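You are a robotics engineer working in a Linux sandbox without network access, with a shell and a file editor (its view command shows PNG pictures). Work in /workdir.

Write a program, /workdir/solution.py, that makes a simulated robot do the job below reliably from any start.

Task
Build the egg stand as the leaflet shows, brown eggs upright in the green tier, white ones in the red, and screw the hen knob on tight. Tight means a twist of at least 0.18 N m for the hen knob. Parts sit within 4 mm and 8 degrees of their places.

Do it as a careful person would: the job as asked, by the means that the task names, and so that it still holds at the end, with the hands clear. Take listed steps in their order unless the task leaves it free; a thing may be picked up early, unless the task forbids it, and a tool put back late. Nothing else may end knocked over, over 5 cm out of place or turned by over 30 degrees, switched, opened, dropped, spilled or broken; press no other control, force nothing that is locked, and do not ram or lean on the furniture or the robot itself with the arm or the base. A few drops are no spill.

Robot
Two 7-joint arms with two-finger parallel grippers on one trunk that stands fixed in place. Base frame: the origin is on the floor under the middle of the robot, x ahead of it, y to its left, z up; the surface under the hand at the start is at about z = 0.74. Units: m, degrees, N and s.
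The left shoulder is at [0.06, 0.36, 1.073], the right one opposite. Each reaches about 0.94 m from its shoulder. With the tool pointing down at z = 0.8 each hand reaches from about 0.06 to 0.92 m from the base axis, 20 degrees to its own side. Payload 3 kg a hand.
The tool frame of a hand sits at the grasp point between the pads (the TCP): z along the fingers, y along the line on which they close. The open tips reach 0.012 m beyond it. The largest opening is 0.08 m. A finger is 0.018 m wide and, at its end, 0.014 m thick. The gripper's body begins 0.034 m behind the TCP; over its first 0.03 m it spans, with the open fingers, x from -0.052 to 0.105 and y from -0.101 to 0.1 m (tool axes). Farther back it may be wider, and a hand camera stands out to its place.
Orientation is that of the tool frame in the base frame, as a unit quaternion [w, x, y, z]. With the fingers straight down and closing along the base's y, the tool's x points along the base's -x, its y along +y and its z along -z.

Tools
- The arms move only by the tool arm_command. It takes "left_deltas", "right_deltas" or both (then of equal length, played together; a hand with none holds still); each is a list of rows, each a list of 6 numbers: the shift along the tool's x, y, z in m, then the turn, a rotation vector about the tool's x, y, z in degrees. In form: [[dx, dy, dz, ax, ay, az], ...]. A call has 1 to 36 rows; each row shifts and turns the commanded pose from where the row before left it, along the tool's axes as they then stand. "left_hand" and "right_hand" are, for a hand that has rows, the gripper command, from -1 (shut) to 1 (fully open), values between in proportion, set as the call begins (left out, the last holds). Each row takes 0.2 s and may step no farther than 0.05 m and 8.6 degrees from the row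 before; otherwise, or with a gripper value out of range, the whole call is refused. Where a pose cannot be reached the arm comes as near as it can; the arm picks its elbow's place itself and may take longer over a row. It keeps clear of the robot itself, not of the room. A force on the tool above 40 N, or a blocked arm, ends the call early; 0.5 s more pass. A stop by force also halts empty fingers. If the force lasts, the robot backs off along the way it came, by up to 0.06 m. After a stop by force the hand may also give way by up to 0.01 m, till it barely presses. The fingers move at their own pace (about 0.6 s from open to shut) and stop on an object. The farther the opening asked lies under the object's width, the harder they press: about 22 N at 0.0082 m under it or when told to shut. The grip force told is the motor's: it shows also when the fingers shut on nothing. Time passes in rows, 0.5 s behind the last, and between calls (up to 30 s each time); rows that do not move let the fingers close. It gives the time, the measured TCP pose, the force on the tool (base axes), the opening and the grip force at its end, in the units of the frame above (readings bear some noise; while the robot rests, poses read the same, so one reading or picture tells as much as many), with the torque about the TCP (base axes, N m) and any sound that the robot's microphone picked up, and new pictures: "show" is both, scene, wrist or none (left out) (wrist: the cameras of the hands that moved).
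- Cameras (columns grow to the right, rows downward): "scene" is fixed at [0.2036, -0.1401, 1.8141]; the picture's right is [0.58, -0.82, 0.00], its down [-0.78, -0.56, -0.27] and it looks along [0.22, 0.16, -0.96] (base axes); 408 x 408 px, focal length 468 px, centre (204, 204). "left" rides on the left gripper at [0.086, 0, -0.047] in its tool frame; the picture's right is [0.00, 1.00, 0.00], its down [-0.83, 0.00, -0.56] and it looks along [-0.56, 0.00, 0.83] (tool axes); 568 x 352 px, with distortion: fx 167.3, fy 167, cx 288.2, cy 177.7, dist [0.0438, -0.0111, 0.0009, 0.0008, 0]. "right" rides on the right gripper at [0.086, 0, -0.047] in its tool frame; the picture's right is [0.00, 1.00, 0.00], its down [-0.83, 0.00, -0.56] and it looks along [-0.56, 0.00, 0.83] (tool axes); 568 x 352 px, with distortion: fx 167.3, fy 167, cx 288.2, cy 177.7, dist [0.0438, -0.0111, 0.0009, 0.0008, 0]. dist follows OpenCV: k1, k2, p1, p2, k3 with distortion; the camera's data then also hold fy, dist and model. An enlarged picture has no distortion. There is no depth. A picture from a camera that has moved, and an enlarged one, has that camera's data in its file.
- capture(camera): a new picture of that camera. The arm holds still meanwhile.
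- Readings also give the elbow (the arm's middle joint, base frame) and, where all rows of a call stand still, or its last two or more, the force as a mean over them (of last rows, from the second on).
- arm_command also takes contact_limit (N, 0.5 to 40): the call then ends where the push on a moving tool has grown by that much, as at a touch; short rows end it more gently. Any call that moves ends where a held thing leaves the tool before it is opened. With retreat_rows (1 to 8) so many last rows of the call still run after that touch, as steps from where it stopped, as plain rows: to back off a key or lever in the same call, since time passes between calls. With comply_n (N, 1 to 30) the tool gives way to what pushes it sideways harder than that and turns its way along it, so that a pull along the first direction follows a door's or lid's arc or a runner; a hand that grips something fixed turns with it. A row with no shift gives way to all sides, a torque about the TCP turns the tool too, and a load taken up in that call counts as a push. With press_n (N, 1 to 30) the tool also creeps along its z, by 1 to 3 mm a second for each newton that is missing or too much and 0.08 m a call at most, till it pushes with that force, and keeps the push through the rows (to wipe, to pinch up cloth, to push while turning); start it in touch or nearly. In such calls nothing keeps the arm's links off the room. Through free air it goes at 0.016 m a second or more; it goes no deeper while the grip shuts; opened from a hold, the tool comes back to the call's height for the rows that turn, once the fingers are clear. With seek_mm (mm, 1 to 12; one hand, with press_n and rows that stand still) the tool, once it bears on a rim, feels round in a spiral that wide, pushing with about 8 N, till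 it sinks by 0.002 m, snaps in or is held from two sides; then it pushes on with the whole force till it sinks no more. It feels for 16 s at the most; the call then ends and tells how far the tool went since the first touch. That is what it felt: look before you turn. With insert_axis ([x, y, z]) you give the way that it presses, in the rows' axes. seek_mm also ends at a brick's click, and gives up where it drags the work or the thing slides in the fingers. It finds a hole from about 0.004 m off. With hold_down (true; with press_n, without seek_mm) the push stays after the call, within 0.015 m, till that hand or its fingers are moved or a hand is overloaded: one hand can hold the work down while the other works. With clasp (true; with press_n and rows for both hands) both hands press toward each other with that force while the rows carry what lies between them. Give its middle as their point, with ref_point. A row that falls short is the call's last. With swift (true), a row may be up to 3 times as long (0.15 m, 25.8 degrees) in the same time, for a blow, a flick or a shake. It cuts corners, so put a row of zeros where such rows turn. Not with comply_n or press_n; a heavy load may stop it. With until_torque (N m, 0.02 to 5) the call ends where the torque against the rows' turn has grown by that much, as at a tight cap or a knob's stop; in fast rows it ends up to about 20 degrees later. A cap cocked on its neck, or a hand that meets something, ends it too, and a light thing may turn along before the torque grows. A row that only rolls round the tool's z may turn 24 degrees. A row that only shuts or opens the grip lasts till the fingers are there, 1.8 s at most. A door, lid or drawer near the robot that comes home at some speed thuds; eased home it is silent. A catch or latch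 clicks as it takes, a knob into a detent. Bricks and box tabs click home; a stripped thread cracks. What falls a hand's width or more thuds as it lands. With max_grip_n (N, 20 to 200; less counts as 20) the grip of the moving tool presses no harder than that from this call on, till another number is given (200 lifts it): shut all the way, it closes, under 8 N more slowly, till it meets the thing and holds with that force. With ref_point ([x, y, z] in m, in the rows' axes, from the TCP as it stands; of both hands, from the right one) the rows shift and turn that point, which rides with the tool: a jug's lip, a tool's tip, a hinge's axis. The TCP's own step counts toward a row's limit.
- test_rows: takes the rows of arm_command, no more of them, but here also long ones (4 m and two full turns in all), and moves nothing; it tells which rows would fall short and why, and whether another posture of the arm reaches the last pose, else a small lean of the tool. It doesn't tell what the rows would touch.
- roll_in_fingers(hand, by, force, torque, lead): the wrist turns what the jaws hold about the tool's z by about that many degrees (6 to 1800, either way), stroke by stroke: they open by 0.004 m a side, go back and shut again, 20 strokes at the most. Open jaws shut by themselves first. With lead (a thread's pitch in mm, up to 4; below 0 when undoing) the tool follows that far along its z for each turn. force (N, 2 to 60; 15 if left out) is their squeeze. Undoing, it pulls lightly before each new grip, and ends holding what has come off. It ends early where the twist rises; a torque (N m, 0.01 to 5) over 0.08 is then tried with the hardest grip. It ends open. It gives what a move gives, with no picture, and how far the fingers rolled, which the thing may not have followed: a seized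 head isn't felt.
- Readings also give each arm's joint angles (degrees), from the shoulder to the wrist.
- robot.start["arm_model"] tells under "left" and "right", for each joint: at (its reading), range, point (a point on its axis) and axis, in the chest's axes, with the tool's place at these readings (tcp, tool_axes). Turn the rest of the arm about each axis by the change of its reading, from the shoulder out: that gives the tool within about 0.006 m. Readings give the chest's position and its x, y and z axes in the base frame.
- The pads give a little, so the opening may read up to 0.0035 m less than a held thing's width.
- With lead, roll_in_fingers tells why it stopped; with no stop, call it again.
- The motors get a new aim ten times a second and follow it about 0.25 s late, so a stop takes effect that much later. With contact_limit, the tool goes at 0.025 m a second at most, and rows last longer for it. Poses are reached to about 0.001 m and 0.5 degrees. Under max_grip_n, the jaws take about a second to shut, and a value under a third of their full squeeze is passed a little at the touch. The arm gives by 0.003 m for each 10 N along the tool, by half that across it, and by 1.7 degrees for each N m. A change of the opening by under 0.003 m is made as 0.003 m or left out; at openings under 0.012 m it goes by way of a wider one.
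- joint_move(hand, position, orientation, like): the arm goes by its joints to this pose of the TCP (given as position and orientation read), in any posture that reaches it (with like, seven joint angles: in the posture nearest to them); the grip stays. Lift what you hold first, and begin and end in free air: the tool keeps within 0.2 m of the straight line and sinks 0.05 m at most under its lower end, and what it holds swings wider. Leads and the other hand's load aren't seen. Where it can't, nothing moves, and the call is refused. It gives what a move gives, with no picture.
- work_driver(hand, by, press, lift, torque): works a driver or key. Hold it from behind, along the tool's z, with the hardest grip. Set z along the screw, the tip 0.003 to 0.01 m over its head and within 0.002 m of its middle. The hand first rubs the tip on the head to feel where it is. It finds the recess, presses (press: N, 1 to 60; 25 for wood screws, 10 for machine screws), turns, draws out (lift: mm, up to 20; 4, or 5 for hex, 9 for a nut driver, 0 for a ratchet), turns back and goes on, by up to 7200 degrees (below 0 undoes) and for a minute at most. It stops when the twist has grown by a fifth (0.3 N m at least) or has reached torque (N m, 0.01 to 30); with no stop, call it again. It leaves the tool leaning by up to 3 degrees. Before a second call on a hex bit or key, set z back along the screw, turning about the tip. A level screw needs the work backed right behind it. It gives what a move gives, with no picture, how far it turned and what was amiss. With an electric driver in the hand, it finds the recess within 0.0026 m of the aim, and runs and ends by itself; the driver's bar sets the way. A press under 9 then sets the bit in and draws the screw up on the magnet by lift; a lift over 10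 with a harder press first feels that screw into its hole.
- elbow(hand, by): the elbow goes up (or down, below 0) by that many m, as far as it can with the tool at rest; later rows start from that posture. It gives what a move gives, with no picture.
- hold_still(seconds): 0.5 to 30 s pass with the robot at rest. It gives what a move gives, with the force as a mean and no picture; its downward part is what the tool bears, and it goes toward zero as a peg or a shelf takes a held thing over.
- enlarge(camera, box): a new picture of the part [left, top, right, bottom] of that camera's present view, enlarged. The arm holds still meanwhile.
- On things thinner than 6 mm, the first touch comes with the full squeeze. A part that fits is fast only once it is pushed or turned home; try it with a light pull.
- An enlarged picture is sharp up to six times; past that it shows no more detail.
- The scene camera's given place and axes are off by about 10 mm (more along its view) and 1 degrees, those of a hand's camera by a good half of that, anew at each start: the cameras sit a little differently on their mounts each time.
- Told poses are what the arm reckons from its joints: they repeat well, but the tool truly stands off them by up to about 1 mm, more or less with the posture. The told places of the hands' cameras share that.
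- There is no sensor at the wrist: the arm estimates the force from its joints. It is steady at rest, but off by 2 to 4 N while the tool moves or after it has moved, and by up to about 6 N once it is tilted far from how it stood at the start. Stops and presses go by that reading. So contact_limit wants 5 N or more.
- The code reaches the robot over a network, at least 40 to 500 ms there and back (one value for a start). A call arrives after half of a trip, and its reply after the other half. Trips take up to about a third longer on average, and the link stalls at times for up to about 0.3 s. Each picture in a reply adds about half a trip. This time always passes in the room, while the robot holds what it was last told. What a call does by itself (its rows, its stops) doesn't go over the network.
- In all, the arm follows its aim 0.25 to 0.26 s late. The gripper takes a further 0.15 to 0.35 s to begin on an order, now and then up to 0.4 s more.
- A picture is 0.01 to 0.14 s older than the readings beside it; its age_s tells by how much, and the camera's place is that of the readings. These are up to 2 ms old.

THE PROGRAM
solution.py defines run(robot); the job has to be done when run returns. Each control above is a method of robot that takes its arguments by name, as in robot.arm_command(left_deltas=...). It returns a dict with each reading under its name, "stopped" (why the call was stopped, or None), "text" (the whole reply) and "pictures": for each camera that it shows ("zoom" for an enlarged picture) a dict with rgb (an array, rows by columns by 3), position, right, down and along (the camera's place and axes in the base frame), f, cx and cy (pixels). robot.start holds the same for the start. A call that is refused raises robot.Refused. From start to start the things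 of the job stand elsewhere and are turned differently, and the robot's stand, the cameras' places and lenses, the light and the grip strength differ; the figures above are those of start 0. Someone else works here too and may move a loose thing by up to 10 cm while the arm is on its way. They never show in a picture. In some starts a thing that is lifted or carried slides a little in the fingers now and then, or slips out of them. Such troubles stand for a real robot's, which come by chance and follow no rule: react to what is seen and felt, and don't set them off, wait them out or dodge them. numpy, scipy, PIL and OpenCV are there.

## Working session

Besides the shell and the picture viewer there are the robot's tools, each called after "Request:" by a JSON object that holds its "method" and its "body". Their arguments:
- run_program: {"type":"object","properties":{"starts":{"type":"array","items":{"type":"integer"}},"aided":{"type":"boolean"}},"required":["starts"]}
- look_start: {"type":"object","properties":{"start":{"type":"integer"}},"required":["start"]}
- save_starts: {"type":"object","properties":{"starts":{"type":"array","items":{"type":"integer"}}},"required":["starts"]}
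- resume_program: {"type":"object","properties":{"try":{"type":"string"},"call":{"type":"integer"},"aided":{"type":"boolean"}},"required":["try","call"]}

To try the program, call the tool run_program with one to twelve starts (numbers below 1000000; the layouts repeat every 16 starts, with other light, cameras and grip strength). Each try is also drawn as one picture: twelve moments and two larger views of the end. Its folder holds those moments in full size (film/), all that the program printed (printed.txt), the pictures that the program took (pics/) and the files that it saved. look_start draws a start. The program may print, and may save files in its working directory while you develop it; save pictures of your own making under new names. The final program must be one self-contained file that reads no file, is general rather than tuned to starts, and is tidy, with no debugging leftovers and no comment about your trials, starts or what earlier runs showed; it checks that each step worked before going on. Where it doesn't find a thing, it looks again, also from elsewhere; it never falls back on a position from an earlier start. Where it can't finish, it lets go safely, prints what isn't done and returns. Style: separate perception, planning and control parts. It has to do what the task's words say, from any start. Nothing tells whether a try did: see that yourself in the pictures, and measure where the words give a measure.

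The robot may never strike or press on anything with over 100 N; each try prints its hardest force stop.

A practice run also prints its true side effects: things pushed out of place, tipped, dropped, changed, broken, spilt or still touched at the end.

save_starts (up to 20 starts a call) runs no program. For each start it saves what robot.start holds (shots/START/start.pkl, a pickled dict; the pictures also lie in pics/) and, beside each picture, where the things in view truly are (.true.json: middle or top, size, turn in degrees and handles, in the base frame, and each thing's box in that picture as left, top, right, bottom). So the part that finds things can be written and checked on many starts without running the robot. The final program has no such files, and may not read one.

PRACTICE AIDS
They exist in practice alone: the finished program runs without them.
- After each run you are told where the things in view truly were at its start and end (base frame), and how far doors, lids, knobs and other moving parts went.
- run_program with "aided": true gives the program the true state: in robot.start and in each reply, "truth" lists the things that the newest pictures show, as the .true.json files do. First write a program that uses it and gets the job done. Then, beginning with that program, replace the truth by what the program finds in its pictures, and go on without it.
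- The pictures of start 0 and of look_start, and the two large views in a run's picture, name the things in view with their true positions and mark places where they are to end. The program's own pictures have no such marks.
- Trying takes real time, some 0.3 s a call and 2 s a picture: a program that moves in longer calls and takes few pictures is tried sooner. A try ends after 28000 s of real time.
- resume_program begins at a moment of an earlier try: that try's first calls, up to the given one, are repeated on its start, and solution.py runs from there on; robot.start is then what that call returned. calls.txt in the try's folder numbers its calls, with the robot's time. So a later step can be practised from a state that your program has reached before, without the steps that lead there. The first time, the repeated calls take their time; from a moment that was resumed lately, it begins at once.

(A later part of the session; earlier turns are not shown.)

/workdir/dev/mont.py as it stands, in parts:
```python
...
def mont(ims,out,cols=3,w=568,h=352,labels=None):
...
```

Request:
{"method": "run_program", "body": {"starts": [144,145,146,147,148,149,150,151,156,157,158,159]}}

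```text
start 144: the program ran to its end; ended at 1263 s after 599 calls; force stops 0; side effects: none; picture: runs/032_start144/film.png
truly, at the start (base frame, m): egg stand foot middle [0.561, 0.136, 0.827], turned -111.0 degrees; short collar middle [0.35, 0.291, 0.758], turned 30.0 degrees; large egg tier middle [0.54, 0.4, 0.761], turned -45.0 degrees; breakfast egg middle [0.432, 0.13, 0.777], turned -3.0 degrees; breakfast egg middle [0.344, -0.182, 0.777], turned 35.0 degrees; breakfast egg middle [0.505, -0.115, 0.781], turned -90.0 degrees; breakfast egg middle [0.674, -0.102, 0.768], turned 100.0 degrees; long collar middle [0.53, 0.26, 0.769], turned -90.0 degrees; small egg tier middle [0.385, 0.4, 0.761], turned -90.0 degrees; breakfast egg middle [0.365, -0.115, 0.781], turned -90.0 degrees; breakfast egg middle [0.435, -0.078, 0.781], turned -90.0 degrees; breakfast egg middle [0.622, 0.0, 0.777], turned 116.0 degrees; breakfast egg middle [0.575, -0.153, 0.781], turned -90.0 degrees; short collar middle [0.311, 0.02, 0.758], turned 175.0 degrees; hen knob middle [0.393, 0.022, 0.762], turned 180.0 degrees; egg stand leaflet middle [0.801, 0.197, 0.873], turned -92.0 degrees
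truly, at the end (base frame, m): egg stand foot middle [0.561, 0.136, 0.827], turned -111.0 degrees; short collar middle [0.561, 0.137, 0.776], turned 8.0 degrees; large egg tier middle [0.561, 0.137, 0.797], turned -112.0 degrees; breakfast egg middle [0.62, 0.113, 0.808], turned -53.0 degrees; breakfast egg middle [0.537, 0.077, 0.809], turned 61.0 degrees; breakfast egg middle [0.502, 0.161, 0.809], turned -64.0 degrees; breakfast egg middle [0.585, 0.196, 0.808], turned 128.0 degrees; long collar middle [0.561, 0.137, 0.829], turned -97.0 degrees; small egg tier middle [0.561, 0.137, 0.861], turned 159.0 degrees; breakfast egg middle [0.583, 0.087, 0.872], turned -66.0 degrees; breakfast egg middle [0.512, 0.115, 0.872], turned -96.0 degrees; breakfast egg middle [0.611, 0.158, 0.872], turned 53.0 degrees; breakfast egg middle [0.539, 0.186, 0.872], turned -67.0 degrees; short collar middle [0.561, 0.137, 0.882], turned 123.0 degrees; hen knob middle [0.562, 0.136, 0.92], turned 133.0 degrees
The egg stand is built and the hen knob is tight.

start 145: the program ran to its end; ended at 1353 s after 592 calls; force stops 0; side effects: none; picture: runs/032_start145/film.png
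truly, at the start (base frame, m): egg stand foot middle [0.668, 0.115, 0.827], turned -43.0 degrees; short collar middle [0.43, 0.204, 0.758], turned -30.0 degrees; large egg tier middle [0.669, 0.444, 0.761], turned 87.0 degrees; breakfast egg middle [0.526, -0.012, 0.777], turned -128.0 degrees; breakfast egg middle [0.443, 0.13, 0.777], turned -53.0 degrees; breakfast egg middle [0.605, -0.115, 0.781], turned -90.0 degrees; breakfast egg middle [0.675, -0.078, 0.781], turned -90.0 degrees; long collar middle [0.651, 0.24, 0.769], turned -68.0 degrees; small egg tier middle [0.485, 0.4, 0.761], turned -90.0 degrees; breakfast egg middle [0.425, 0.034, 0.777], turned 159.0 degrees; breakfast egg middle [0.458, -0.214, 0.777], turned -47.0 degrees; breakfast egg middle [0.605, -0.04, 0.781], turned -90.0 degrees; breakfast egg middle [0.771, -0.099, 0.768], turned 40.0 degrees; short collar middle [0.417, 0.298, 0.758], turned 117.0 degrees; hen knob middle [0.497, 0.065, 0.762], turned 87.0 degrees; egg stand parts board middle [0.57, 0.16, 0.751], turned -90.0 degrees
truly, at the end (base frame, m): egg stand foot middle [0.669, 0.115, 0.827], turned -43.0 degrees; short collar middle [0.669, 0.116, 0.776], turned -88.0 degrees; large egg tier middle [0.669, 0.115, 0.797], turned 49.0 degrees; breakfast egg middle [0.621, 0.157, 0.808], turned -131.0 degrees; breakfast egg middle [0.711, 0.163, 0.809], turned 43.0 degrees; breakfast egg middle [0.627, 0.067, 0.808], turned -101.0 degrees; breakfast egg middle [0.717, 0.073, 0.809], turned -138.0 degrees; long collar middle [0.669, 0.115, 0.829], turned -58.0 degrees; small egg tier middle [0.669, 0.115, 0.861], turned -134.0 degrees; breakfast egg middle [0.668, 0.169, 0.872], turned -179.0 degrees; breakfast egg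 middle [0.67, 0.061, 0.873], turned -18.0 degrees; breakfast egg middle [0.723, 0.117, 0.873], turned -166.0 degrees; breakfast egg middle [0.615, 0.114, 0.873], turned 10.0 degrees; short collar middle [0.669, 0.115, 0.882], turned 60.0 degrees; hen knob middle [0.669, 0.115, 0.92], turned 122.0 degrees
The egg stand is built and the hen knob is tight.

start 146: the program ran to its end; ended at 1209 s after 524 calls; force stops 0; side effects: none; picture: runs/032_start146/film.png
truly, at the start (base frame, m): egg stand foot middle [0.56, 0.19, 0.827], turned -90.0 degrees; short collar middle [0.352, 0.181, 0.755], turned 12.0 degrees; large egg tier middle [0.59, 0.45, 0.761], turned -45.0 degrees; breakfast egg middle [0.461, 0.082, 0.777], turned 12.0 degrees; breakfast egg middle [0.485, -0.103, 0.781], turned -90.0 degrees; breakfast egg middle [0.37, 0.104, 0.777], turned 66.0 degrees; breakfast egg middle [0.718, -0.076, 0.768], turned -19.0 degrees; long collar middle [0.649, 0.285, 0.769], turned 78.0 degrees; small egg tier middle [0.435, 0.45, 0.761], turned -90.0 degrees; breakfast egg middle [0.393, -0.154, 0.777], turned 47.0 degrees; breakfast egg middle [0.485, -0.028, 0.781], turned -90.0 degrees; breakfast egg middle [0.644, 0.085, 0.777], turned -38.0 degrees; breakfast egg middle [0.625, -0.103, 0.781], turned -90.0 degrees; short collar middle [0.433, 0.322, 0.758], turned -5.0 degrees; hen knob middle [0.558, 0.01, 0.778], turned -124.0 degrees; teal t-shirt middle [0.709, -0.339, 0.775], its own corners (two of the hem, then the upper outer ends) [[0.733, -0.399, 0.741], [0.686, -0.349, 0.741], [0.72, -0.233, 0.741], [0.748, -0.315, 0.741]], the middle of its top edge [0.73, -0.323, 0.817], 17% lying open
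truly, at the end (base frame, m): egg stand foot middle [0.56, 0.19, 0.827], turned -90.0 degrees; short collar middle [0.561, 0.19, 0.776], turned -63.0 degrees; large egg tier middle [0.561, 0.19, 0.797], turned -90.0 degrees; breakfast egg middle [0.625, 0.19, 0.808], turned 60.0 degrees; breakfast egg middle [0.561, 0.254, 0.809], turned -54.0 degrees; breakfast egg middle [0.497, 0.19, 0.808], turned 0.0 degrees; breakfast egg middle [0.561, 0.126, 0.808], turned -30.0 degrees; long collar middle [0.561, 0.19, 0.829], turned -162.0 degrees; small egg tier middle [0.56, 0.19, 0.861], turned -180.0 degrees; breakfast egg middle [0.599, 0.152, 0.873], turned 94.0 degrees; breakfast egg middle [0.522, 0.151, 0.872], turned -75.0 degrees; breakfast egg middle [0.598, 0.228, 0.873], turned -81.0 degrees; breakfast egg middle [0.522, 0.228, 0.873], turned -70.0 degrees; short collar middle [0.561, 0.189, 0.882], turned -16.0 degrees; hen knob middle [0.561, 0.189, 0.92], turned 124.0 degrees
The egg stand is built and the hen knob is tight.

start 147: the program ran to its end; ended at 1260 s after 612 calls; force stops 0; side effects: none; picture: runs/032_start147/film.png
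truly, at the start (base frame, m): egg stand foot middle [0.651, 0.182, 0.827], turned -5.0 degrees; short collar middle [0.448, 0.171, 0.755], turned 121.0 degrees; large egg tier middle [0.689, 0.504, 0.761], turned -45.0 degrees; breakfast egg middle [0.511, 0.066, 0.781], turned -90.0 degrees; breakfast egg middle [0.475, -0.093, 0.777], turned 164.0 degrees; breakfast egg middle [0.65, -0.01, 0.781], turned -90.0 degrees; breakfast egg middle [0.721, 0.027, 0.781], turned -90.0 degrees; long collar middle [0.803, 0.322, 0.754], turned 87.0 degrees; small egg tier middle [0.534, 0.506, 0.761], turned -90.0 degrees; breakfast egg middle [0.51, -0.009, 0.781], turned -90.0 degrees; breakfast egg middle [0.633, 0.312, 0.777], turned 19.0 degrees; breakfast egg middle [0.765, 0.172, 0.777], turned 99.0 degrees; breakfast egg middle [0.8, -0.043, 0.768], turned 176.0 degrees; short collar middle [0.559, 0.282, 0.758], turned -4.0 degrees; hen knob middle [0.523, 0.156, 0.762], turned -165.0 degrees; egg stand parts board middle [0.617, 0.265, 0.751], turned -90.0 degrees
truly, at the end (base frame, m): egg stand foot middle [0.651, 0.182, 0.827], turned -5.0 degrees; short collar middle [0.65, 0.182, 0.776], turned 47.0 degrees; large egg tier middle [0.651, 0.182, 0.797], turned -95.0 degrees; breakfast egg middle [0.588, 0.188, 0.808], turned -35.0 degrees; breakfast egg middle [0.645, 0.118, 0.809], turned -171.0 degrees; breakfast egg middle [0.657, 0.245, 0.809], turned 53.0 degrees; breakfast egg middle [0.715, 0.176, 0.809], turned -21.0 degrees; long collar middle [0.652, 0.181, 0.829], turned -50.0 degrees; small egg tier middle [0.651, 0.182, 0.861], turned 174.0 degrees; breakfast egg middle [0.617, 0.224, 0.873], turned -72.0 degrees; breakfast egg middle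 [0.693, 0.216, 0.872], turned -21.0 degrees; breakfast egg middle [0.609, 0.148, 0.873], turned 76.0 degrees; breakfast egg middle [0.685, 0.14, 0.873], turned -144.0 degrees; short collar middle [0.651, 0.182, 0.882], turned -52.0 degrees; hen knob middle [0.651, 0.181, 0.92], turned 145.0 degrees
The egg stand is built and the hen knob is tight.

start 148: the program ran to its end; ended at 1479 s after 634 calls; force stops 0; side effects: none; picture: runs/032_start148/film.png
truly, at the start (base frame, m): egg stand foot middle [0.482, 0.145, 0.827], turned 138.0 degrees; short collar middle [0.301, 0.298, 0.754], turned -74.0 degrees; large egg tier middle [0.54, 0.4, 0.761], turned -45.0 degrees; breakfast egg middle [0.365, -0.04, 0.781], turned -90.0 degrees; breakfast egg middle [0.435, -0.153, 0.781], turned -90.0 degrees; breakfast egg middle [0.343, 0.047, 0.777], turned 10.0 degrees; breakfast egg middle [0.692, -0.059, 0.76], turned -103.0 degrees; long collar middle [0.664, -0.004, 0.754], turned -84.0 degrees; small egg tier middle [0.385, 0.4, 0.761], turned -90.0 degrees; breakfast egg middle [0.365, -0.115, 0.781], turned -90.0 degrees; breakfast egg middle [0.435, -0.078, 0.781], turned -90.0 degrees; breakfast egg middle [0.616, 0.059, 0.777], turned 4.0 degrees; breakfast egg middle [0.65, -0.159, 0.768], turned 91.0 degrees; short collar middle [0.329, 0.22, 0.758], turned 85.0 degrees; hen knob middle [0.442, -0.023, 0.762], turned -110.0 degrees; egg stand leaflet middle [0.796, 0.183, 0.873], turned -89.0 degrees
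truly, at the end (base frame, m): egg stand foot middle [0.482, 0.145, 0.827], turned 138.0 degrees; short collar middle [0.482, 0.145, 0.776], turned 63.0 degrees; large egg tier middle [0.482, 0.146, 0.797], turned -42.0 degrees; breakfast egg middle [0.435, 0.189, 0.809], turned -30.0 degrees; breakfast egg middle [0.439, 0.099, 0.809], turned -33.0 degrees; breakfast egg middle [0.53, 0.102, 0.808], turned -103.0 degrees; breakfast egg middle [0.526, 0.193, 0.809], turned -124.0 degrees; long collar middle [0.482, 0.145, 0.829], turned 122.0 degrees; small egg tier middle [0.482, 0.145, 0.861], turned -133.0 degrees; breakfast egg middle [0.428, 0.143, 0.872], turned 2.0 degrees; breakfast egg middle [0.484, 0.091, 0.872], turned -88.0 degrees; breakfast egg middle [0.536, 0.147, 0.872], turned -88.0 degrees; breakfast egg middle [0.48, 0.199, 0.872], turned 152.0 degrees; short collar middle [0.482, 0.145, 0.882], turned 117.0 degrees; hen knob middle [0.482, 0.146, 0.92], turned -54.0 degrees
The egg stand is built and the hen knob is tight.

start 149: the program ran to its end; ended at 1330 s after 636 calls; force stops 0; side effects: none; picture: runs/032_start149/film.png
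truly, at the start (base frame, m): egg stand foot middle [0.591, 0.032, 0.827], turned -30.0 degrees; short collar middle [0.449, 0.003, 0.758], turned -162.0 degrees; large egg tier middle [0.64, 0.35, 0.761], turned -45.0 degrees; breakfast egg middle [0.465, -0.09, 0.781], turned -90.0 degrees; breakfast egg middle [0.535, -0.203, 0.781], turned -90.0 degrees; breakfast egg middle [0.431, -0.254, 0.777], turned -8.0 degrees; breakfast egg middle [0.809, -0.199, 0.759], turned 90.0 degrees; long collar middle [0.697, 0.161, 0.769], turned -20.0 degrees; small egg tier middle [0.485, 0.35, 0.761], turned -90.0 degrees; breakfast egg middle [0.465, -0.165, 0.781], turned -90.0 degrees; breakfast egg middle [0.535, -0.128, 0.781], turned -90.0 degrees; breakfast egg middle [0.719, 0.055, 0.777], turned -31.0 degrees; breakfast egg middle [0.675, -0.203, 0.781], turned -90.0 degrees; short collar middle [0.421, 0.129, 0.758], turned 167.0 degrees; hen knob middle [0.469, 0.099, 0.762], turned 78.0 degrees; egg stand parts board middle [0.57, 0.11, 0.751], turned -90.0 degrees
truly, at the end (base frame, m): egg stand foot middle [0.591, 0.032, 0.827], turned -30.0 degrees; short collar middle [0.592, 0.032, 0.776], turned -149.0 degrees; large egg tier middle [0.592, 0.032, 0.797], turned -121.0 degrees; breakfast egg middle [0.647, -0.001, 0.809], turned -80.0 degrees; breakfast egg middle [0.537, 0.065, 0.809], turned -68.0 degrees; breakfast egg middle [0.625, 0.087, 0.809], turned 124.0 degrees; breakfast egg middle [0.559, -0.023, 0.809], turned -7.0 degrees; long collar middle [0.592, 0.032, 0.829], turned -5.0 degrees; small egg tier middle [0.592, 0.032, 0.861], turned 150.0 degrees; breakfast egg middle [0.578, 0.084, 0.873], turned -64.0 degrees; breakfast egg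 middle [0.54, 0.018, 0.872], turned -105.0 degrees; breakfast egg middle [0.644, 0.046, 0.872], turned 75.0 degrees; breakfast egg middle [0.606, -0.02, 0.872], turned -75.0 degrees; short collar middle [0.592, 0.032, 0.882], turned -105.0 degrees; hen knob middle [0.592, 0.031, 0.92], turned 121.0 degrees
Trying again: the part is not where it was.
The egg stand is built and the hen knob is tight.

start 150: the program ran to its end; ended at 1429 s after 565 calls; force stops 0; side effects: none; picture: runs/032_start150/film.png
truly, at the start (base frame, m): egg stand foot middle [0.705, 0.191, 0.827], turned 155.0 degrees; short collar middle [0.468, 0.346, 0.758], turned 77.0 degrees; large egg tier middle [0.708, 0.451, 0.761], turned -97.0 degrees; breakfast egg middle [0.53, 0.136, 0.777], turned -178.0 degrees; breakfast egg middle [0.569, -0.057, 0.781], turned -92.0 degrees; breakfast egg middle [0.64, -0.022, 0.781], turned -92.0 degrees; breakfast egg middle [0.711, 0.013, 0.781], turned -92.0 degrees; long collar middle [0.798, 0.317, 0.754], turned 94.0 degrees; small egg tier middle [0.524, 0.587, 0.761], turned -72.0 degrees; breakfast egg middle [0.492, -0.085, 0.777], turned 32.0 degrees; breakfast egg middle [0.571, 0.018, 0.781], turned -92.0 degrees; breakfast egg middle [0.642, 0.053, 0.781], turned -92.0 degrees; breakfast egg middle [0.791, -0.028, 0.768], turned 30.0 degrees; short collar middle [0.56, 0.314, 0.758], turned -120.0 degrees; hen knob middle [0.52, 0.235, 0.762], turned 137.0 degrees; egg stand parts board middle [0.613, 0.254, 0.751], turned -92.0 degrees
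truly, at the end (base frame, m): egg stand foot middle [0.705, 0.191, 0.827], turned 155.0 degrees; short collar middle [0.706, 0.191, 0.882], turned 66.0 degrees; large egg tier middle [0.706, 0.191, 0.797], turned -115.0 degrees; breakfast egg middle [0.648, 0.218, 0.809], turned 83.0 degrees; breakfast egg middle [0.678, 0.133, 0.809], turned -76.0 degrees; breakfast egg middle [0.733, 0.249, 0.808], turned 35.0 degrees; breakfast egg middle [0.763, 0.164, 0.809], turned -127.0 degrees; long collar middle [0.705, 0.191, 0.829], turned 49.0 degrees; small egg tier middle [0.706, 0.191, 0.861], turned -114.0 degrees; breakfast egg middle [0.725, 0.141, 0.872], turned 51.0 degrees; breakfast egg middle [0.656, 0.171, 0.873], turned -41.0 degrees; breakfast egg middle [0.756, 0.21, 0.873], turned 180.0 degrees; breakfast egg middle [0.686, 0.241, 0.873], turned 7.0 degrees; short collar middle [0.705, 0.191, 0.776], turned -130.0 degrees; hen knob middle [0.706, 0.191, 0.92], turned 157.0 degrees
The egg stand is built and the hen knob is tight.

start 151: the program ran to its end; ended at 1382 s after 566 calls; force stops 0; side effects: none; picture: runs/032_start151/film.png
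truly, at the start (base frame, m): egg stand foot middle [0.631, 0.185, 0.827], turned -19.0 degrees; short collar middle [0.412, 0.239, 0.758], turned 89.0 degrees; large egg tier middle [0.64, 0.45, 0.761], turned -45.0 degrees; breakfast egg middle [0.509, 0.083, 0.777], turned 89.0 degrees; breakfast egg middle [0.535, -0.103, 0.781], turned -90.0 degrees; breakfast egg middle [0.605, -0.065, 0.781], turned -90.0 degrees; breakfast egg middle [0.675, -0.028, 0.781], turned -90.0 degrees; long collar middle [0.762, 0.113, 0.763], turned -89.0 degrees; small egg tier middle [0.485, 0.45, 0.761], turned -90.0 degrees; breakfast egg middle [0.424, -0.154, 0.777], turned -60.0 degrees; breakfast egg middle [0.535, -0.028, 0.781], turned -90.0 degrees; breakfast egg middle [0.675, 0.045, 0.777], turned 38.0 degrees; breakfast egg middle [0.773, -0.043, 0.768], turned -30.0 degrees; short collar middle [0.587, 0.296, 0.758], turned -92.0 degrees; hen knob middle [0.48, 0.15, 0.762], turned 26.0 degrees; egg stand parts board middle [0.57, 0.21, 0.751], turned -90.0 degrees
truly, at the end (base frame, m): egg stand foot middle [0.631, 0.184, 0.827], turned -19.0 degrees; short collar middle [0.631, 0.185, 0.882], turned 70.0 degrees; large egg tier middle [0.631, 0.185, 0.797], turned -20.0 degrees; breakfast egg middle [0.691, 0.164, 0.809], turned 113.0 degrees; breakfast egg middle [0.609, 0.125, 0.808], turned -79.0 degrees; breakfast egg middle [0.652, 0.245, 0.809], turned -25.0 degrees; breakfast egg middle [0.571, 0.206, 0.809], turned -35.0 degrees; long collar middle [0.631, 0.184, 0.829], turned -137.0 degrees; small egg tier middle [0.631, 0.185, 0.861], turned 160.0 degrees; breakfast egg middle [0.653, 0.136, 0.872], turned -35.0 degrees; breakfast egg middle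 [0.582, 0.162, 0.872], turned -95.0 degrees; breakfast egg middle [0.68, 0.208, 0.872], turned -65.0 degrees; breakfast egg middle [0.608, 0.234, 0.872], turned -95.0 degrees; short collar middle [0.631, 0.185, 0.776], turned -111.0 degrees; hen knob middle [0.631, 0.184, 0.92], turned 149.0 degrees
The egg stand is built and the hen knob is tight.

start 156: the program ran to its end; ended at 1263 s after 601 calls; force stops 0; side effects: none; picture: runs/032_start156/film.png
truly, at the start (base frame, m): egg stand foot middle [0.56, 0.29, 0.827], turned -90.0 degrees; short collar middle [0.354, 0.396, 0.756], turned 77.0 degrees; large egg tier middle [0.59, 0.55, 0.761], turned -45.0 degrees; breakfast egg middle [0.669, 0.266, 0.777], turned 40.0 degrees; breakfast egg middle [0.392, -0.048, 0.777], turned -81.0 degrees; breakfast egg middle [0.555, 0.035, 0.781], turned -90.0 degrees; breakfast egg middle [0.625, 0.073, 0.781], turned -90.0 degrees; long collar middle [0.58, 0.41, 0.769], turned -90.0 degrees; small egg tier middle [0.435, 0.55, 0.761], turned -90.0 degrees; breakfast egg middle [0.415, 0.035, 0.781], turned -90.0 degrees; breakfast egg middle [0.485, 0.073, 0.781], turned -90.0 degrees; breakfast egg middle [0.451, 0.188, 0.777], turned 32.0 degrees; breakfast egg middle [0.717, 0.001, 0.768], turned 97.0 degrees; short collar middle [0.398, 0.457, 0.758], turned 11.0 degrees; hen knob middle [0.667, 0.2, 0.762], turned -169.0 degrees; egg stand parts board middle [0.52, 0.31, 0.751], turned -90.0 degrees
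truly, at the end (base frame, m): egg stand foot middle [0.56, 0.29, 0.827], turned -90.0 degrees; short collar middle [0.561, 0.29, 0.776], turned -15.0 degrees; large egg tier middle [0.561, 0.291, 0.797], turned -90.0 degrees; breakfast egg middle [0.561, 0.355, 0.808], turned 149.0 degrees; breakfast egg middle [0.56, 0.227, 0.808], turned 30.0 degrees; breakfast egg middle [0.497, 0.291, 0.808], turned -150.0 degrees; breakfast egg middle [0.625, 0.291, 0.809], turned -27.0 degrees; long collar middle [0.56, 0.291, 0.829], turned 165.0 degrees; small egg tier middle [0.56, 0.291, 0.861], turned 179.0 degrees; breakfast egg middle [0.523, 0.329, 0.873], turned -48.0 degrees; breakfast egg middle [0.522, 0.253, 0.873], turned -73.0 degrees; breakfast egg middle [0.599, 0.328, 0.872], turned -105.0 degrees; breakfast egg middle [0.598, 0.252, 0.873], turned 109.0 degrees; short collar middle [0.561, 0.29, 0.882], turned -95.0 degrees; hen knob middle [0.561, 0.29, 0.92], turned 173.0 degrees
The egg stand is built and the hen knob is tight.

start 157: the program ran to its end; ended at 1033 s after 517 calls; force stops 0; side effects: none; picture: runs/032_start157/film.png
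truly, at the start (base frame, m): egg stand foot middle [0.66, 0.24, 0.827], turned -90.0 degrees; short collar middle [0.488, 0.359, 0.758], turned 6.0 degrees; large egg tier middle [0.69, 0.5, 0.761], turned -45.0 degrees; breakfast egg middle [0.515, 0.06, 0.781], turned -90.0 degrees; breakfast egg middle [0.585, -0.052, 0.781], turned -90.0 degrees; breakfast egg middle [0.655, -0.015, 0.781], turned -90.0 degrees; breakfast egg middle [0.725, 0.023, 0.781], turned -90.0 degrees; long collar middle [0.759, 0.34, 0.769], turned -17.0 degrees; small egg tier middle [0.535, 0.5, 0.761], turned -90.0 degrees; breakfast egg middle [0.478, 0.143, 0.777], turned -5.0 degrees; breakfast egg middle [0.585, 0.023, 0.781], turned -90.0 degrees; breakfast egg middle [0.58, 0.124, 0.777], turned -126.0 degrees; breakfast egg middle [0.801, 0.006, 0.768], turned -82.0 degrees; short collar middle [0.493, 0.203, 0.758], turned -84.0 degrees; hen knob middle [0.79, 0.141, 0.758], turned -17.0 degrees; egg stand parts board middle [0.62, 0.26, 0.751], turned -90.0 degrees
truly, at the end (base frame, m): egg stand foot middle [0.66, 0.24, 0.827], turned -90.0 degrees; short collar middle [0.66, 0.241, 0.882], turned -40.0 degrees; large egg tier middle [0.661, 0.241, 0.797], turned -91.0 degrees; breakfast egg middle [0.597, 0.241, 0.808], turned -60.0 degrees; breakfast egg middle [0.66, 0.177, 0.809], turned -62.0 degrees; breakfast egg middle [0.661, 0.305, 0.809], turned -15.0 degrees; breakfast egg middle [0.725, 0.24, 0.809], turned -92.0 degrees; long collar middle [0.661, 0.24, 0.829], turned 46.0 degrees; small egg tier middle [0.66, 0.24, 0.861], turned -179.0 degrees; breakfast egg middle [0.622, 0.202, 0.872], turned -16.0 degrees; breakfast egg middle [0.622, 0.278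, 0.873], turned -73.0 degrees; breakfast egg middle [0.698, 0.278, 0.872], turned 104.0 degrees; breakfast egg middle [0.699, 0.202, 0.872], turned 46.0 degrees; short collar middle [0.66, 0.24, 0.776], turned -25.0 degrees; hen knob middle [0.661, 0.24, 0.92], turned 151.0 degrees
The egg stand is built and the hen knob is tight.

start 158: the program ran to its end; ended at 1405 s after 598 calls; force stops 0; side effects: none; picture: runs/032_start158/film.png
truly, at the start (base frame, m): egg stand foot middle [0.56, 0.09, 0.827], turned -90.0 degrees; short collar middle [0.353, 0.084, 0.755], turned 125.0 degrees; large egg tier middle [0.608, 0.392, 0.761], turned -89.0 degrees; breakfast egg middle [0.666, -0.004, 0.777], turned 134.0 degrees; breakfast egg middle [0.485, -0.203, 0.781], turned -90.0 degrees; breakfast egg middle [0.555, -0.165, 0.781], turned -90.0 degrees; breakfast egg middle [0.625, -0.128, 0.781], turned -90.0 degrees; long collar middle [0.588, 0.226, 0.769], turned -70.0 degrees; small egg tier middle [0.435, 0.35, 0.761], turned -90.0 degrees; breakfast egg middle [0.4, -0.247, 0.777], turned -14.0 degrees; breakfast egg middle [0.485, -0.128, 0.781], turned -90.0 degrees; breakfast egg middle [0.428, -0.004, 0.777], turned -178.0 degrees; breakfast egg middle [0.708, -0.204, 0.768], turned -57.0 degrees; short collar middle [0.37, 0.223, 0.758], turned 76.0 degrees; hen knob middle [0.521, -0.011, 0.762], turned 10.0 degrees; egg stand parts board middle [0.52, 0.11, 0.751], turned -90.0 degrees
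truly, at the end (base frame, m): egg stand foot middle [0.56, 0.09, 0.827], turned -90.0 degrees; short collar middle [0.561, 0.09, 0.776], turned 38.0 degrees; large egg tier middle [0.561, 0.09, 0.797], turned 176.0 degrees; breakfast egg middle [0.624, 0.086, 0.808], turned 176.0 degrees; breakfast egg middle [0.557, 0.026, 0.808], turned -64.0 degrees; breakfast egg middle [0.564, 0.154, 0.809], turned -55.0 degrees; breakfast egg middle [0.497, 0.094, 0.808], turned -123.0 degrees; long collar middle [0.56, 0.09, 0.829], turned -88.0 degrees; small egg tier middle [0.56, 0.09, 0.861], turned 177.0 degrees; breakfast egg middle [0.596, 0.05, 0.873], turned 27.0 degrees; breakfast egg middle [0.52, 0.054, 0.873], turned -160.0 degrees; breakfast egg middle [0.6, 0.126, 0.872], turned -168.0 degrees; breakfast egg middle [0.524, 0.131, 0.872], turned 12.0 degrees; short collar middle [0.56, 0.09, 0.882], turned 58.0 degrees; hen knob middle [0.56, 0.09, 0.92], turned -58.0 degrees
Trying again: the red tier does not go down.
The egg stand is built and the hen knob is tight.

start 159: the program ran to its end; ended at 1272 s after 578 calls; force stops 0; side effects: none; picture: runs/032_start159/film.png
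truly, at the start (base frame, m): egg stand foot middle [0.542, 0.295, 0.827], turned -89.0 degrees; short collar middle [0.362, 0.418, 0.758], turned 26.0 degrees; large egg tier middle [0.568, 0.555, 0.761], turned -44.0 degrees; breakfast egg middle [0.407, 0.239, 0.777], turned 53.0 degrees; breakfast egg middle [0.472, 0.001, 0.781], turned -89.0 degrees; breakfast egg middle [0.541, 0.04, 0.781], turned -89.0 degrees; breakfast egg middle [0.61, 0.078, 0.781], turned -89.0 degrees; long collar middle [0.639, 0.343, 0.769], turned 18.0 degrees; small egg tier middle [0.413, 0.553, 0.761], turned -89.0 degrees; breakfast egg middle [0.352, -0.035, 0.777], turned 169.0 degrees; breakfast egg middle [0.47, 0.076, 0.781], turned -89.0 degrees; breakfast egg middle [0.497, 0.185, 0.777], turned 39.0 degrees; breakfast egg middle [0.722, 0.02, 0.768], turned -75.0 degrees; short collar middle [0.44, 0.37, 0.758], turned -52.0 degrees; hen knob middle [0.607, 0.163, 0.762], turned 171.0 degrees; egg stand parts board middle [0.502, 0.314, 0.751], turned -89.0 degrees
truly, at the end (base frame, m): egg stand foot middle [0.542, 0.295, 0.827], turned -89.0 degrees; short collar middle [0.542, 0.294, 0.882], turned -46.0 degrees; large egg tier middle [0.543, 0.295, 0.797], turned -88.0 degrees; breakfast egg middle [0.606, 0.298, 0.808], turned 2.0 degrees; breakfast egg middle [0.545, 0.231, 0.808], turned -58.0 degrees; breakfast egg middle [0.54, 0.359, 0.808], turned 2.0 degrees; breakfast egg middle [0.479, 0.292, 0.809], turned -13.0 degrees; long collar middle [0.542, 0.295, 0.829], turned -85.0 degrees; small egg tier middle [0.542, 0.295, 0.861], turned -179.0 degrees; breakfast egg middle [0.581, 0.257, 0.873], turned -141.0 degrees; breakfast egg middle [0.505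, 0.256, 0.873], turned -87.0 degrees; breakfast egg middle [0.58, 0.333, 0.873], turned -169.0 degrees; breakfast egg middle [0.503, 0.332, 0.872], turned 167.0 degrees; short collar middle [0.542, 0.294, 0.776], turned -110.0 degrees; hen knob middle [0.543, 0.294, 0.92], turned 152.0 degrees
The egg stand is built and the hen knob is tight.
```

```bash
cd /workdir && md5sum solution.py runs/032_start144/solution.py; cat src/*.py | md5sum; for d in runs/032_*; do echo "$d: $(tr '\n' '|' < $d/printed.txt)"; done; cat dev/mont.py; ls runs/032_start158 runs/032_start158/film; ls runs/032_start158/pics | tail -4
```

```text
d84c9ec35cc98f92a77ada2ed44a944c  solution.py
d84c9ec35cc98f92a77ada2ed44a944c  runs/032_start144/solution.py
d84c9ec35cc98f92a77ada2ed44a944c  -
runs/032_start144: The egg stand is built and the hen knob is tight.|
runs/032_start145: The egg stand is built and the hen knob is tight.|
runs/032_start146: The egg stand is built and the hen knob is tight.|
runs/032_start147: The egg stand is built and the hen knob is tight.|
runs/032_start148: The egg stand is built and the hen knob is tight.|
runs/032_start149: Trying again: the part is not where it was.|The egg stand is built and the hen knob is tight.|
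runs/032_start150: The egg stand is built and the hen knob is tight.|
runs/032_start151: The egg stand is built and the hen knob is tight.|
runs/032_start156: The egg stand is built and the hen knob is tight.|
runs/032_start157: The egg stand is built and the hen knob is tight.|
runs/032_start158: Trying again: the red tier does not go down.|The egg stand is built and the hen knob is tight.|
runs/032_start159: The egg stand is built and the hen knob is tight.|
import sys,pickle,cv2,numpy as np,glob,os
def mont(ims,out,cols=3,w=568,h=352,labels=None):
    rows=(len(ims)+cols-1)//cols
    W=np.zeros((rows*h,cols*w,3),np.uint8)
    for i,m in enumerate(ims):
        s=min(w/m.shape[1],h/m.shape[0])
        if abs(s-1)>0.01: m=cv2.resize(m,None,fx=s,fy=s,interpolation=cv2.INTER_AREA if s<1 else cv2.INTER_CUBIC)
        m=np.ascontiguousarray(m[:h,:w]).copy()
        if labels: cv2.putText(m,str(labels[i]),(3,14),0,0.5,(255,255,0),1)
        W[(i//cols)*h:(i//cols)*h+m.shape[0],(i%cols)*w:(i%cols)*w+m.shape[1]]=m
    cv2.imwrite(out,W[...,::-1])
if __name__=='__main__':
    d=sys.argv[1]; ims=[]
    for n in sys.argv[2:]:
        r=pickle.load(open(f'{d}/{n}.pkl','rb')); ims.append(list(r['pictures'].values())[0]['rgb'])
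    mont(ims,'/workdir/dev/a.png',labels=sys.argv[2:])
runs/032_start158:
calls.txt
film
film.png
pics
printed.txt
solution.py

runs/032_start158/film:
00_0s.png
01_42s.png
02_87s.png
03_158s.png
04_251s.png
05_364s.png
06_455s.png
07_628s.png
08_863s.png
09_1068s.png
10_1254s.png
11_1405s.png
650_zoom.json
650_zoom.png
652_zoom.json
652_zoom.png
```

```bash
cd /workdir && OMP_NUM_THREADS=1 python - <<'E'
import sys,glob,cv2
sys.path.insert(0,'dev')
from mont import mont
ims=[];lab=[]
for d in sorted(glob.glob('runs/032_*')):
    ps=sorted(glob.glob(d+'/pics/*.png'),key=lambda p:int(p.split('/')[-1].split('_')[0]))
    ims.append(cv2.imread(ps[-1])[...,::-1]); lab.append(d[-3:])
mont(ims,'/workdir/dev/end032.png',labels=lab,cols=3)
E
```

```text
(no output)
```

View /workdir/dev/end032.png

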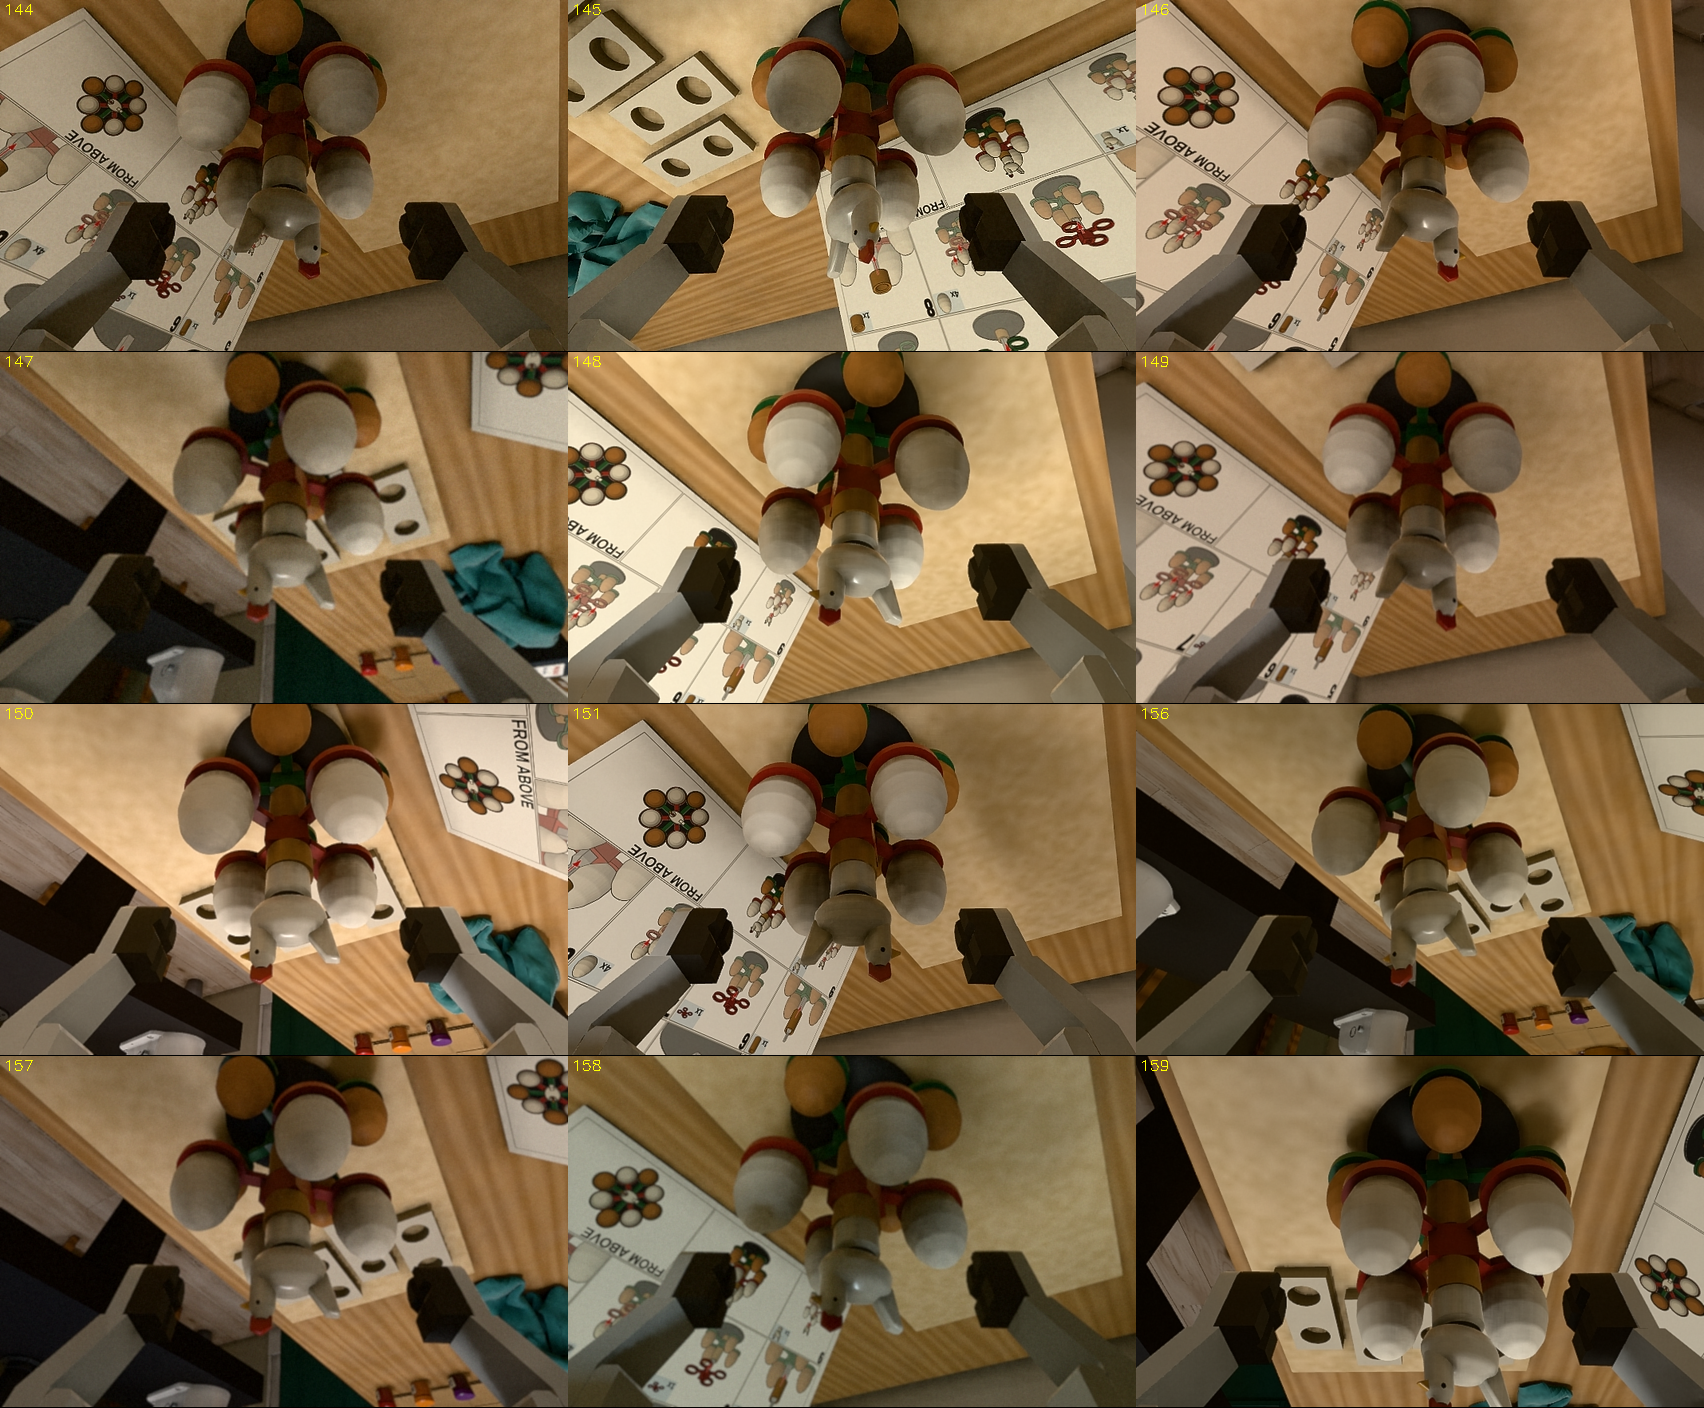

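View /workdir/runs/032_start158/film.png

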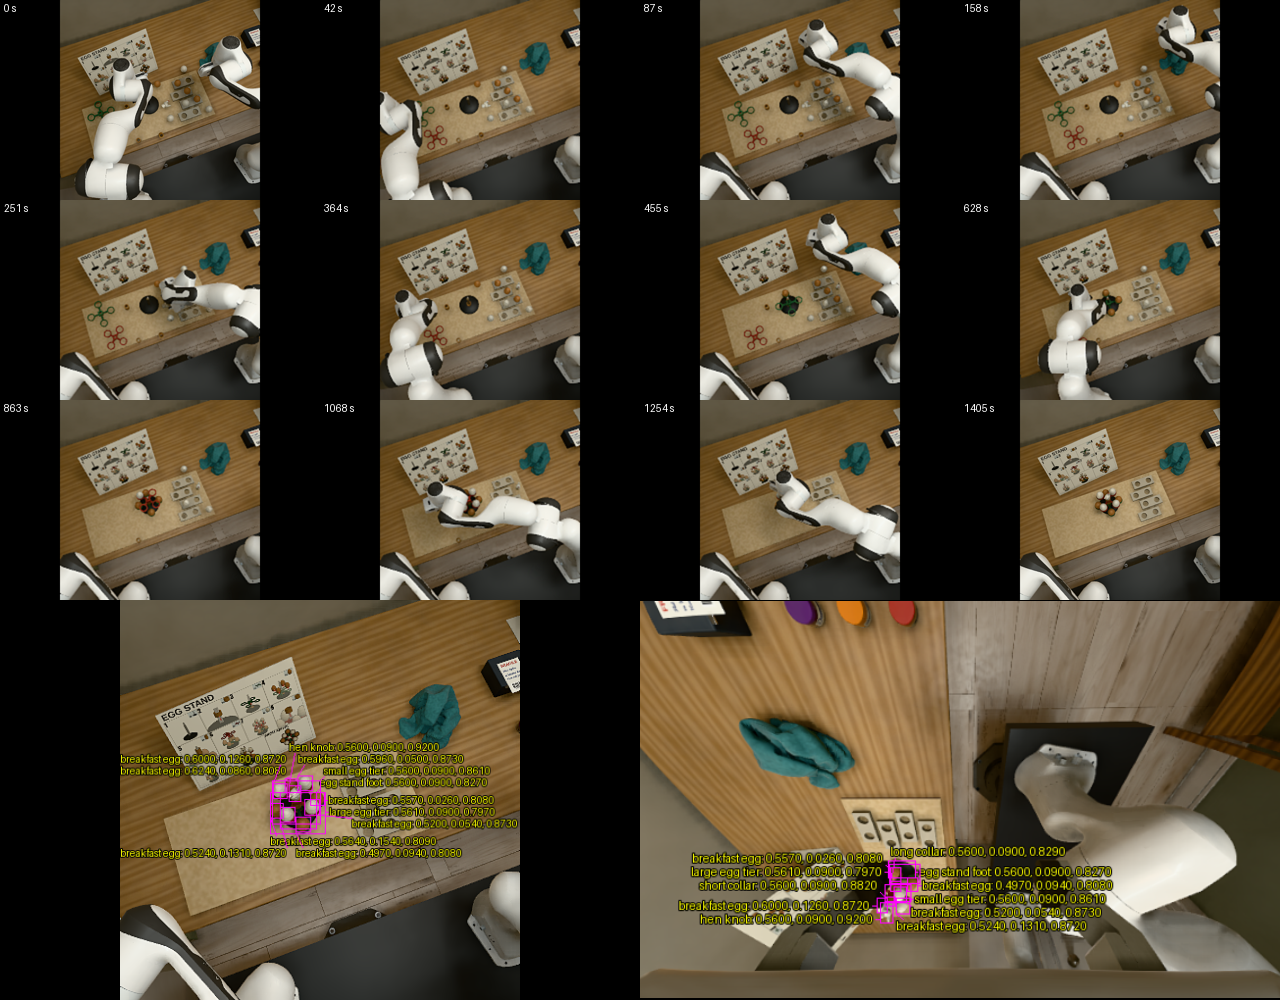

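```bash
cd /workdir && ls runs/032_start158/pics | grep png | tr '\n' ' '; echo; awk '$1>=290 && $1<=400 {printf "%s:%s:%s ", $1,$2,substr($4,1,3)}' runs/032_start158/calls.txt
```

```text
000_left.png 000_right.png 000_scene.png 008_right.png 011_right.png 013_right.png 016_right.png 018_right.png 022_left.png 025_left.png 027_left.png 030_left.png 032_left.png 037_zoom.png 039_zoom.png 043_zoom.png 046_zoom.png 049_zoom.png 051_zoom.png 055_zoom.png 057_zoom.png 060_zoom.png 064_zoom.png 068_zoom.png 070_zoom.png 073_zoom.png 075_zoom.png 078_zoom.png 080_zoom.png 085_zoom.png 089_zoom.png 092_zoom.png 094_zoom.png 098_zoom.png 100_zoom.png 104_zoom.png 106_zoom.png 109_zoom.png 119_zoom.png 130_zoom.png 132_zoom.png 135_zoom.png 143_zoom.png 151_zoom.png 154_zoom.png 158_zoom.png 160_zoom.png 162_zoom.png 170_zoom.png 179_zoom.png 181_zoom.png 183_zoom.png 185_zoom.png 189_zoom.png 196_zoom.png 205_zoom.png 207_zoom.png 210_zoom.png 213_zoom.png 216_zoom.png 223_zoom.png 232_zoom.png 234_zoom.png 236_zoom.png 238_zoom.png 241_zoom.png 249_zoom.png 260_zoom.png 262_zoom.png 265_zoom.png 267_zoom.png 271_zoom.png 278_zoom.png 287_zoom.png 289_zoom.png 291_zoom.png 293_zoom.png 296_zoom.png 304_zoom.png 312_zoom.png 314_zoom.png 317_zoom.png 320_zoom.png 322_zoom.png 329_zoom.png 335_zoom.png 342_zoom.png 355_zoom.png 358_zoom.png 361_zoom.png 363_zoom.png 365_zoom.png 372_zoom.png 381_zoom.png 383_zoom.png 386_zoom.png 388_zoom.png 391_zoom.png 399_zoom.png 409_zoom.png 411_zoom.png 414_zoom.png 416_zoom.png 421_zoom.png 428_zoom.png 436_zoom.png 438_zoom.png 440_zoom.png 442_zoom.png 445_zoom.png 447_zoom.png 451_zoom.png 458_zoom.png 466_zoom.png 468_zoom.png 470_zoom.png 473_zoom.png 475_zoom.png 482_zoom.png 492_zoom.png 494_zoom.png 498_zoom.png 500_zoom.png 503_zoom.png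 510_zoom.png 518_zoom.png 520_zoom.png 523_zoom.png 526_zoom.png 529_zoom.png 536_zoom.png 544_zoom.png 546_zoom.png 548_zoom.png 550_zoom.png 552_zoom.png 560_zoom.png 571_zoom.png 573_zoom.png 575_zoom.png 650_zoom.png 652_zoom.png 
290:689.7:arm 291:690.9:arm 292:692.6:arm 293:694.4:arm 294:694.9:enl 295:696.3:arm 296:700.0:arm 297:701.2:arm 298:702.8:arm 299:704.6:arm 300:705.0:enl 301:706.5:arm 302:710.0:arm 303:711.1:arm 304:712.9:arm 305:714.0:arm 306:718.7:arm 307:722.5:arm 308:724.1:arm 309:725.9:arm 310:728.3:arm 311:730.0:arm 312:733.0:joi 313:733.5:enl 314:737.0:joi 315:737.5:enl 316:742.0:joi 317:744.4:joi 318:744.8:enl 319:748.0:joi 320:748.4:enl 321:754.2:joi 322:754.6:enl 323:757.2:arm 324:758.3:arm 325:762.7:arm 326:764.7:arm 327:766.4:arm 328:771.2:arm 329:771.7:enl 330:773.2:arm 331:778.1:arm 332:779.6:arm 333:781.5:arm 334:782.8:arm 335:784.5:arm 336:786.4:joi 337:786.8:enl 338:790.3:joi 339:790.7:enl 340:794.8:joi 341:797.7:joi 342:798.1:enl 343:801.5:joi 344:801.8:enl 345:806.1:joi 346:807.4:arm 347:807.8:enl 348:810.0:arm 349:811.2:arm 350:815.5:arm 351:817.8:arm 352:819.5:arm 353:823.9:arm 354:824.3:enl 355:825.8:arm 356:829.3:arm 357:830.6:arm 358:832.3:arm 359:833.8:arm 360:835.3:arm 361:836.5:arm 362:838.5:joi 363:839.6:arm 364:840.1:enl 365:844.1:joi 366:844.6:enl 367:850.7:joi 368:854.6:joi 369:855.0:enl 370:858.7:joi 371:859.1:enl 372:863.4:joi 373:866.4:joi 374:867.6:arm 375:868.0:enl 376:870.2:arm 377:871.3:arm 378:875.6:arm 379:877.5:arm 380:879.3:arm 381:882.9:arm 382:883.3:enl 383:884.8:arm 384:888.5:arm 385:890.0:arm 386:891.8:arm 387:893.1:arm 388:894.5:arm 389:895.8:joi 390:896.2:enl 391:899.8:joi 392:900.2:enl 393:902.9:joi 394:903.3:enl 395:906.9:joi 396:907.4:enl 397:909.5:joi 398:910.0:enl 399:913.6:joi 400:914.0:enl 
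```

```bash
cd /workdir && OMP_NUM_THREADS=1 python - <<'E'
import sys,cv2,json
sys.path.insert(0,'dev')
from mont import mont
ns=['322','329','335','342','365','372']
ims=[cv2.imread(f'runs/032_start158/pics/{n}_zoom.png')[...,::-1] for n in ns]
mont(ims,'/workdir/dev/a.png',labels=ns,cols=3)
E
```

```text
(no output)
```

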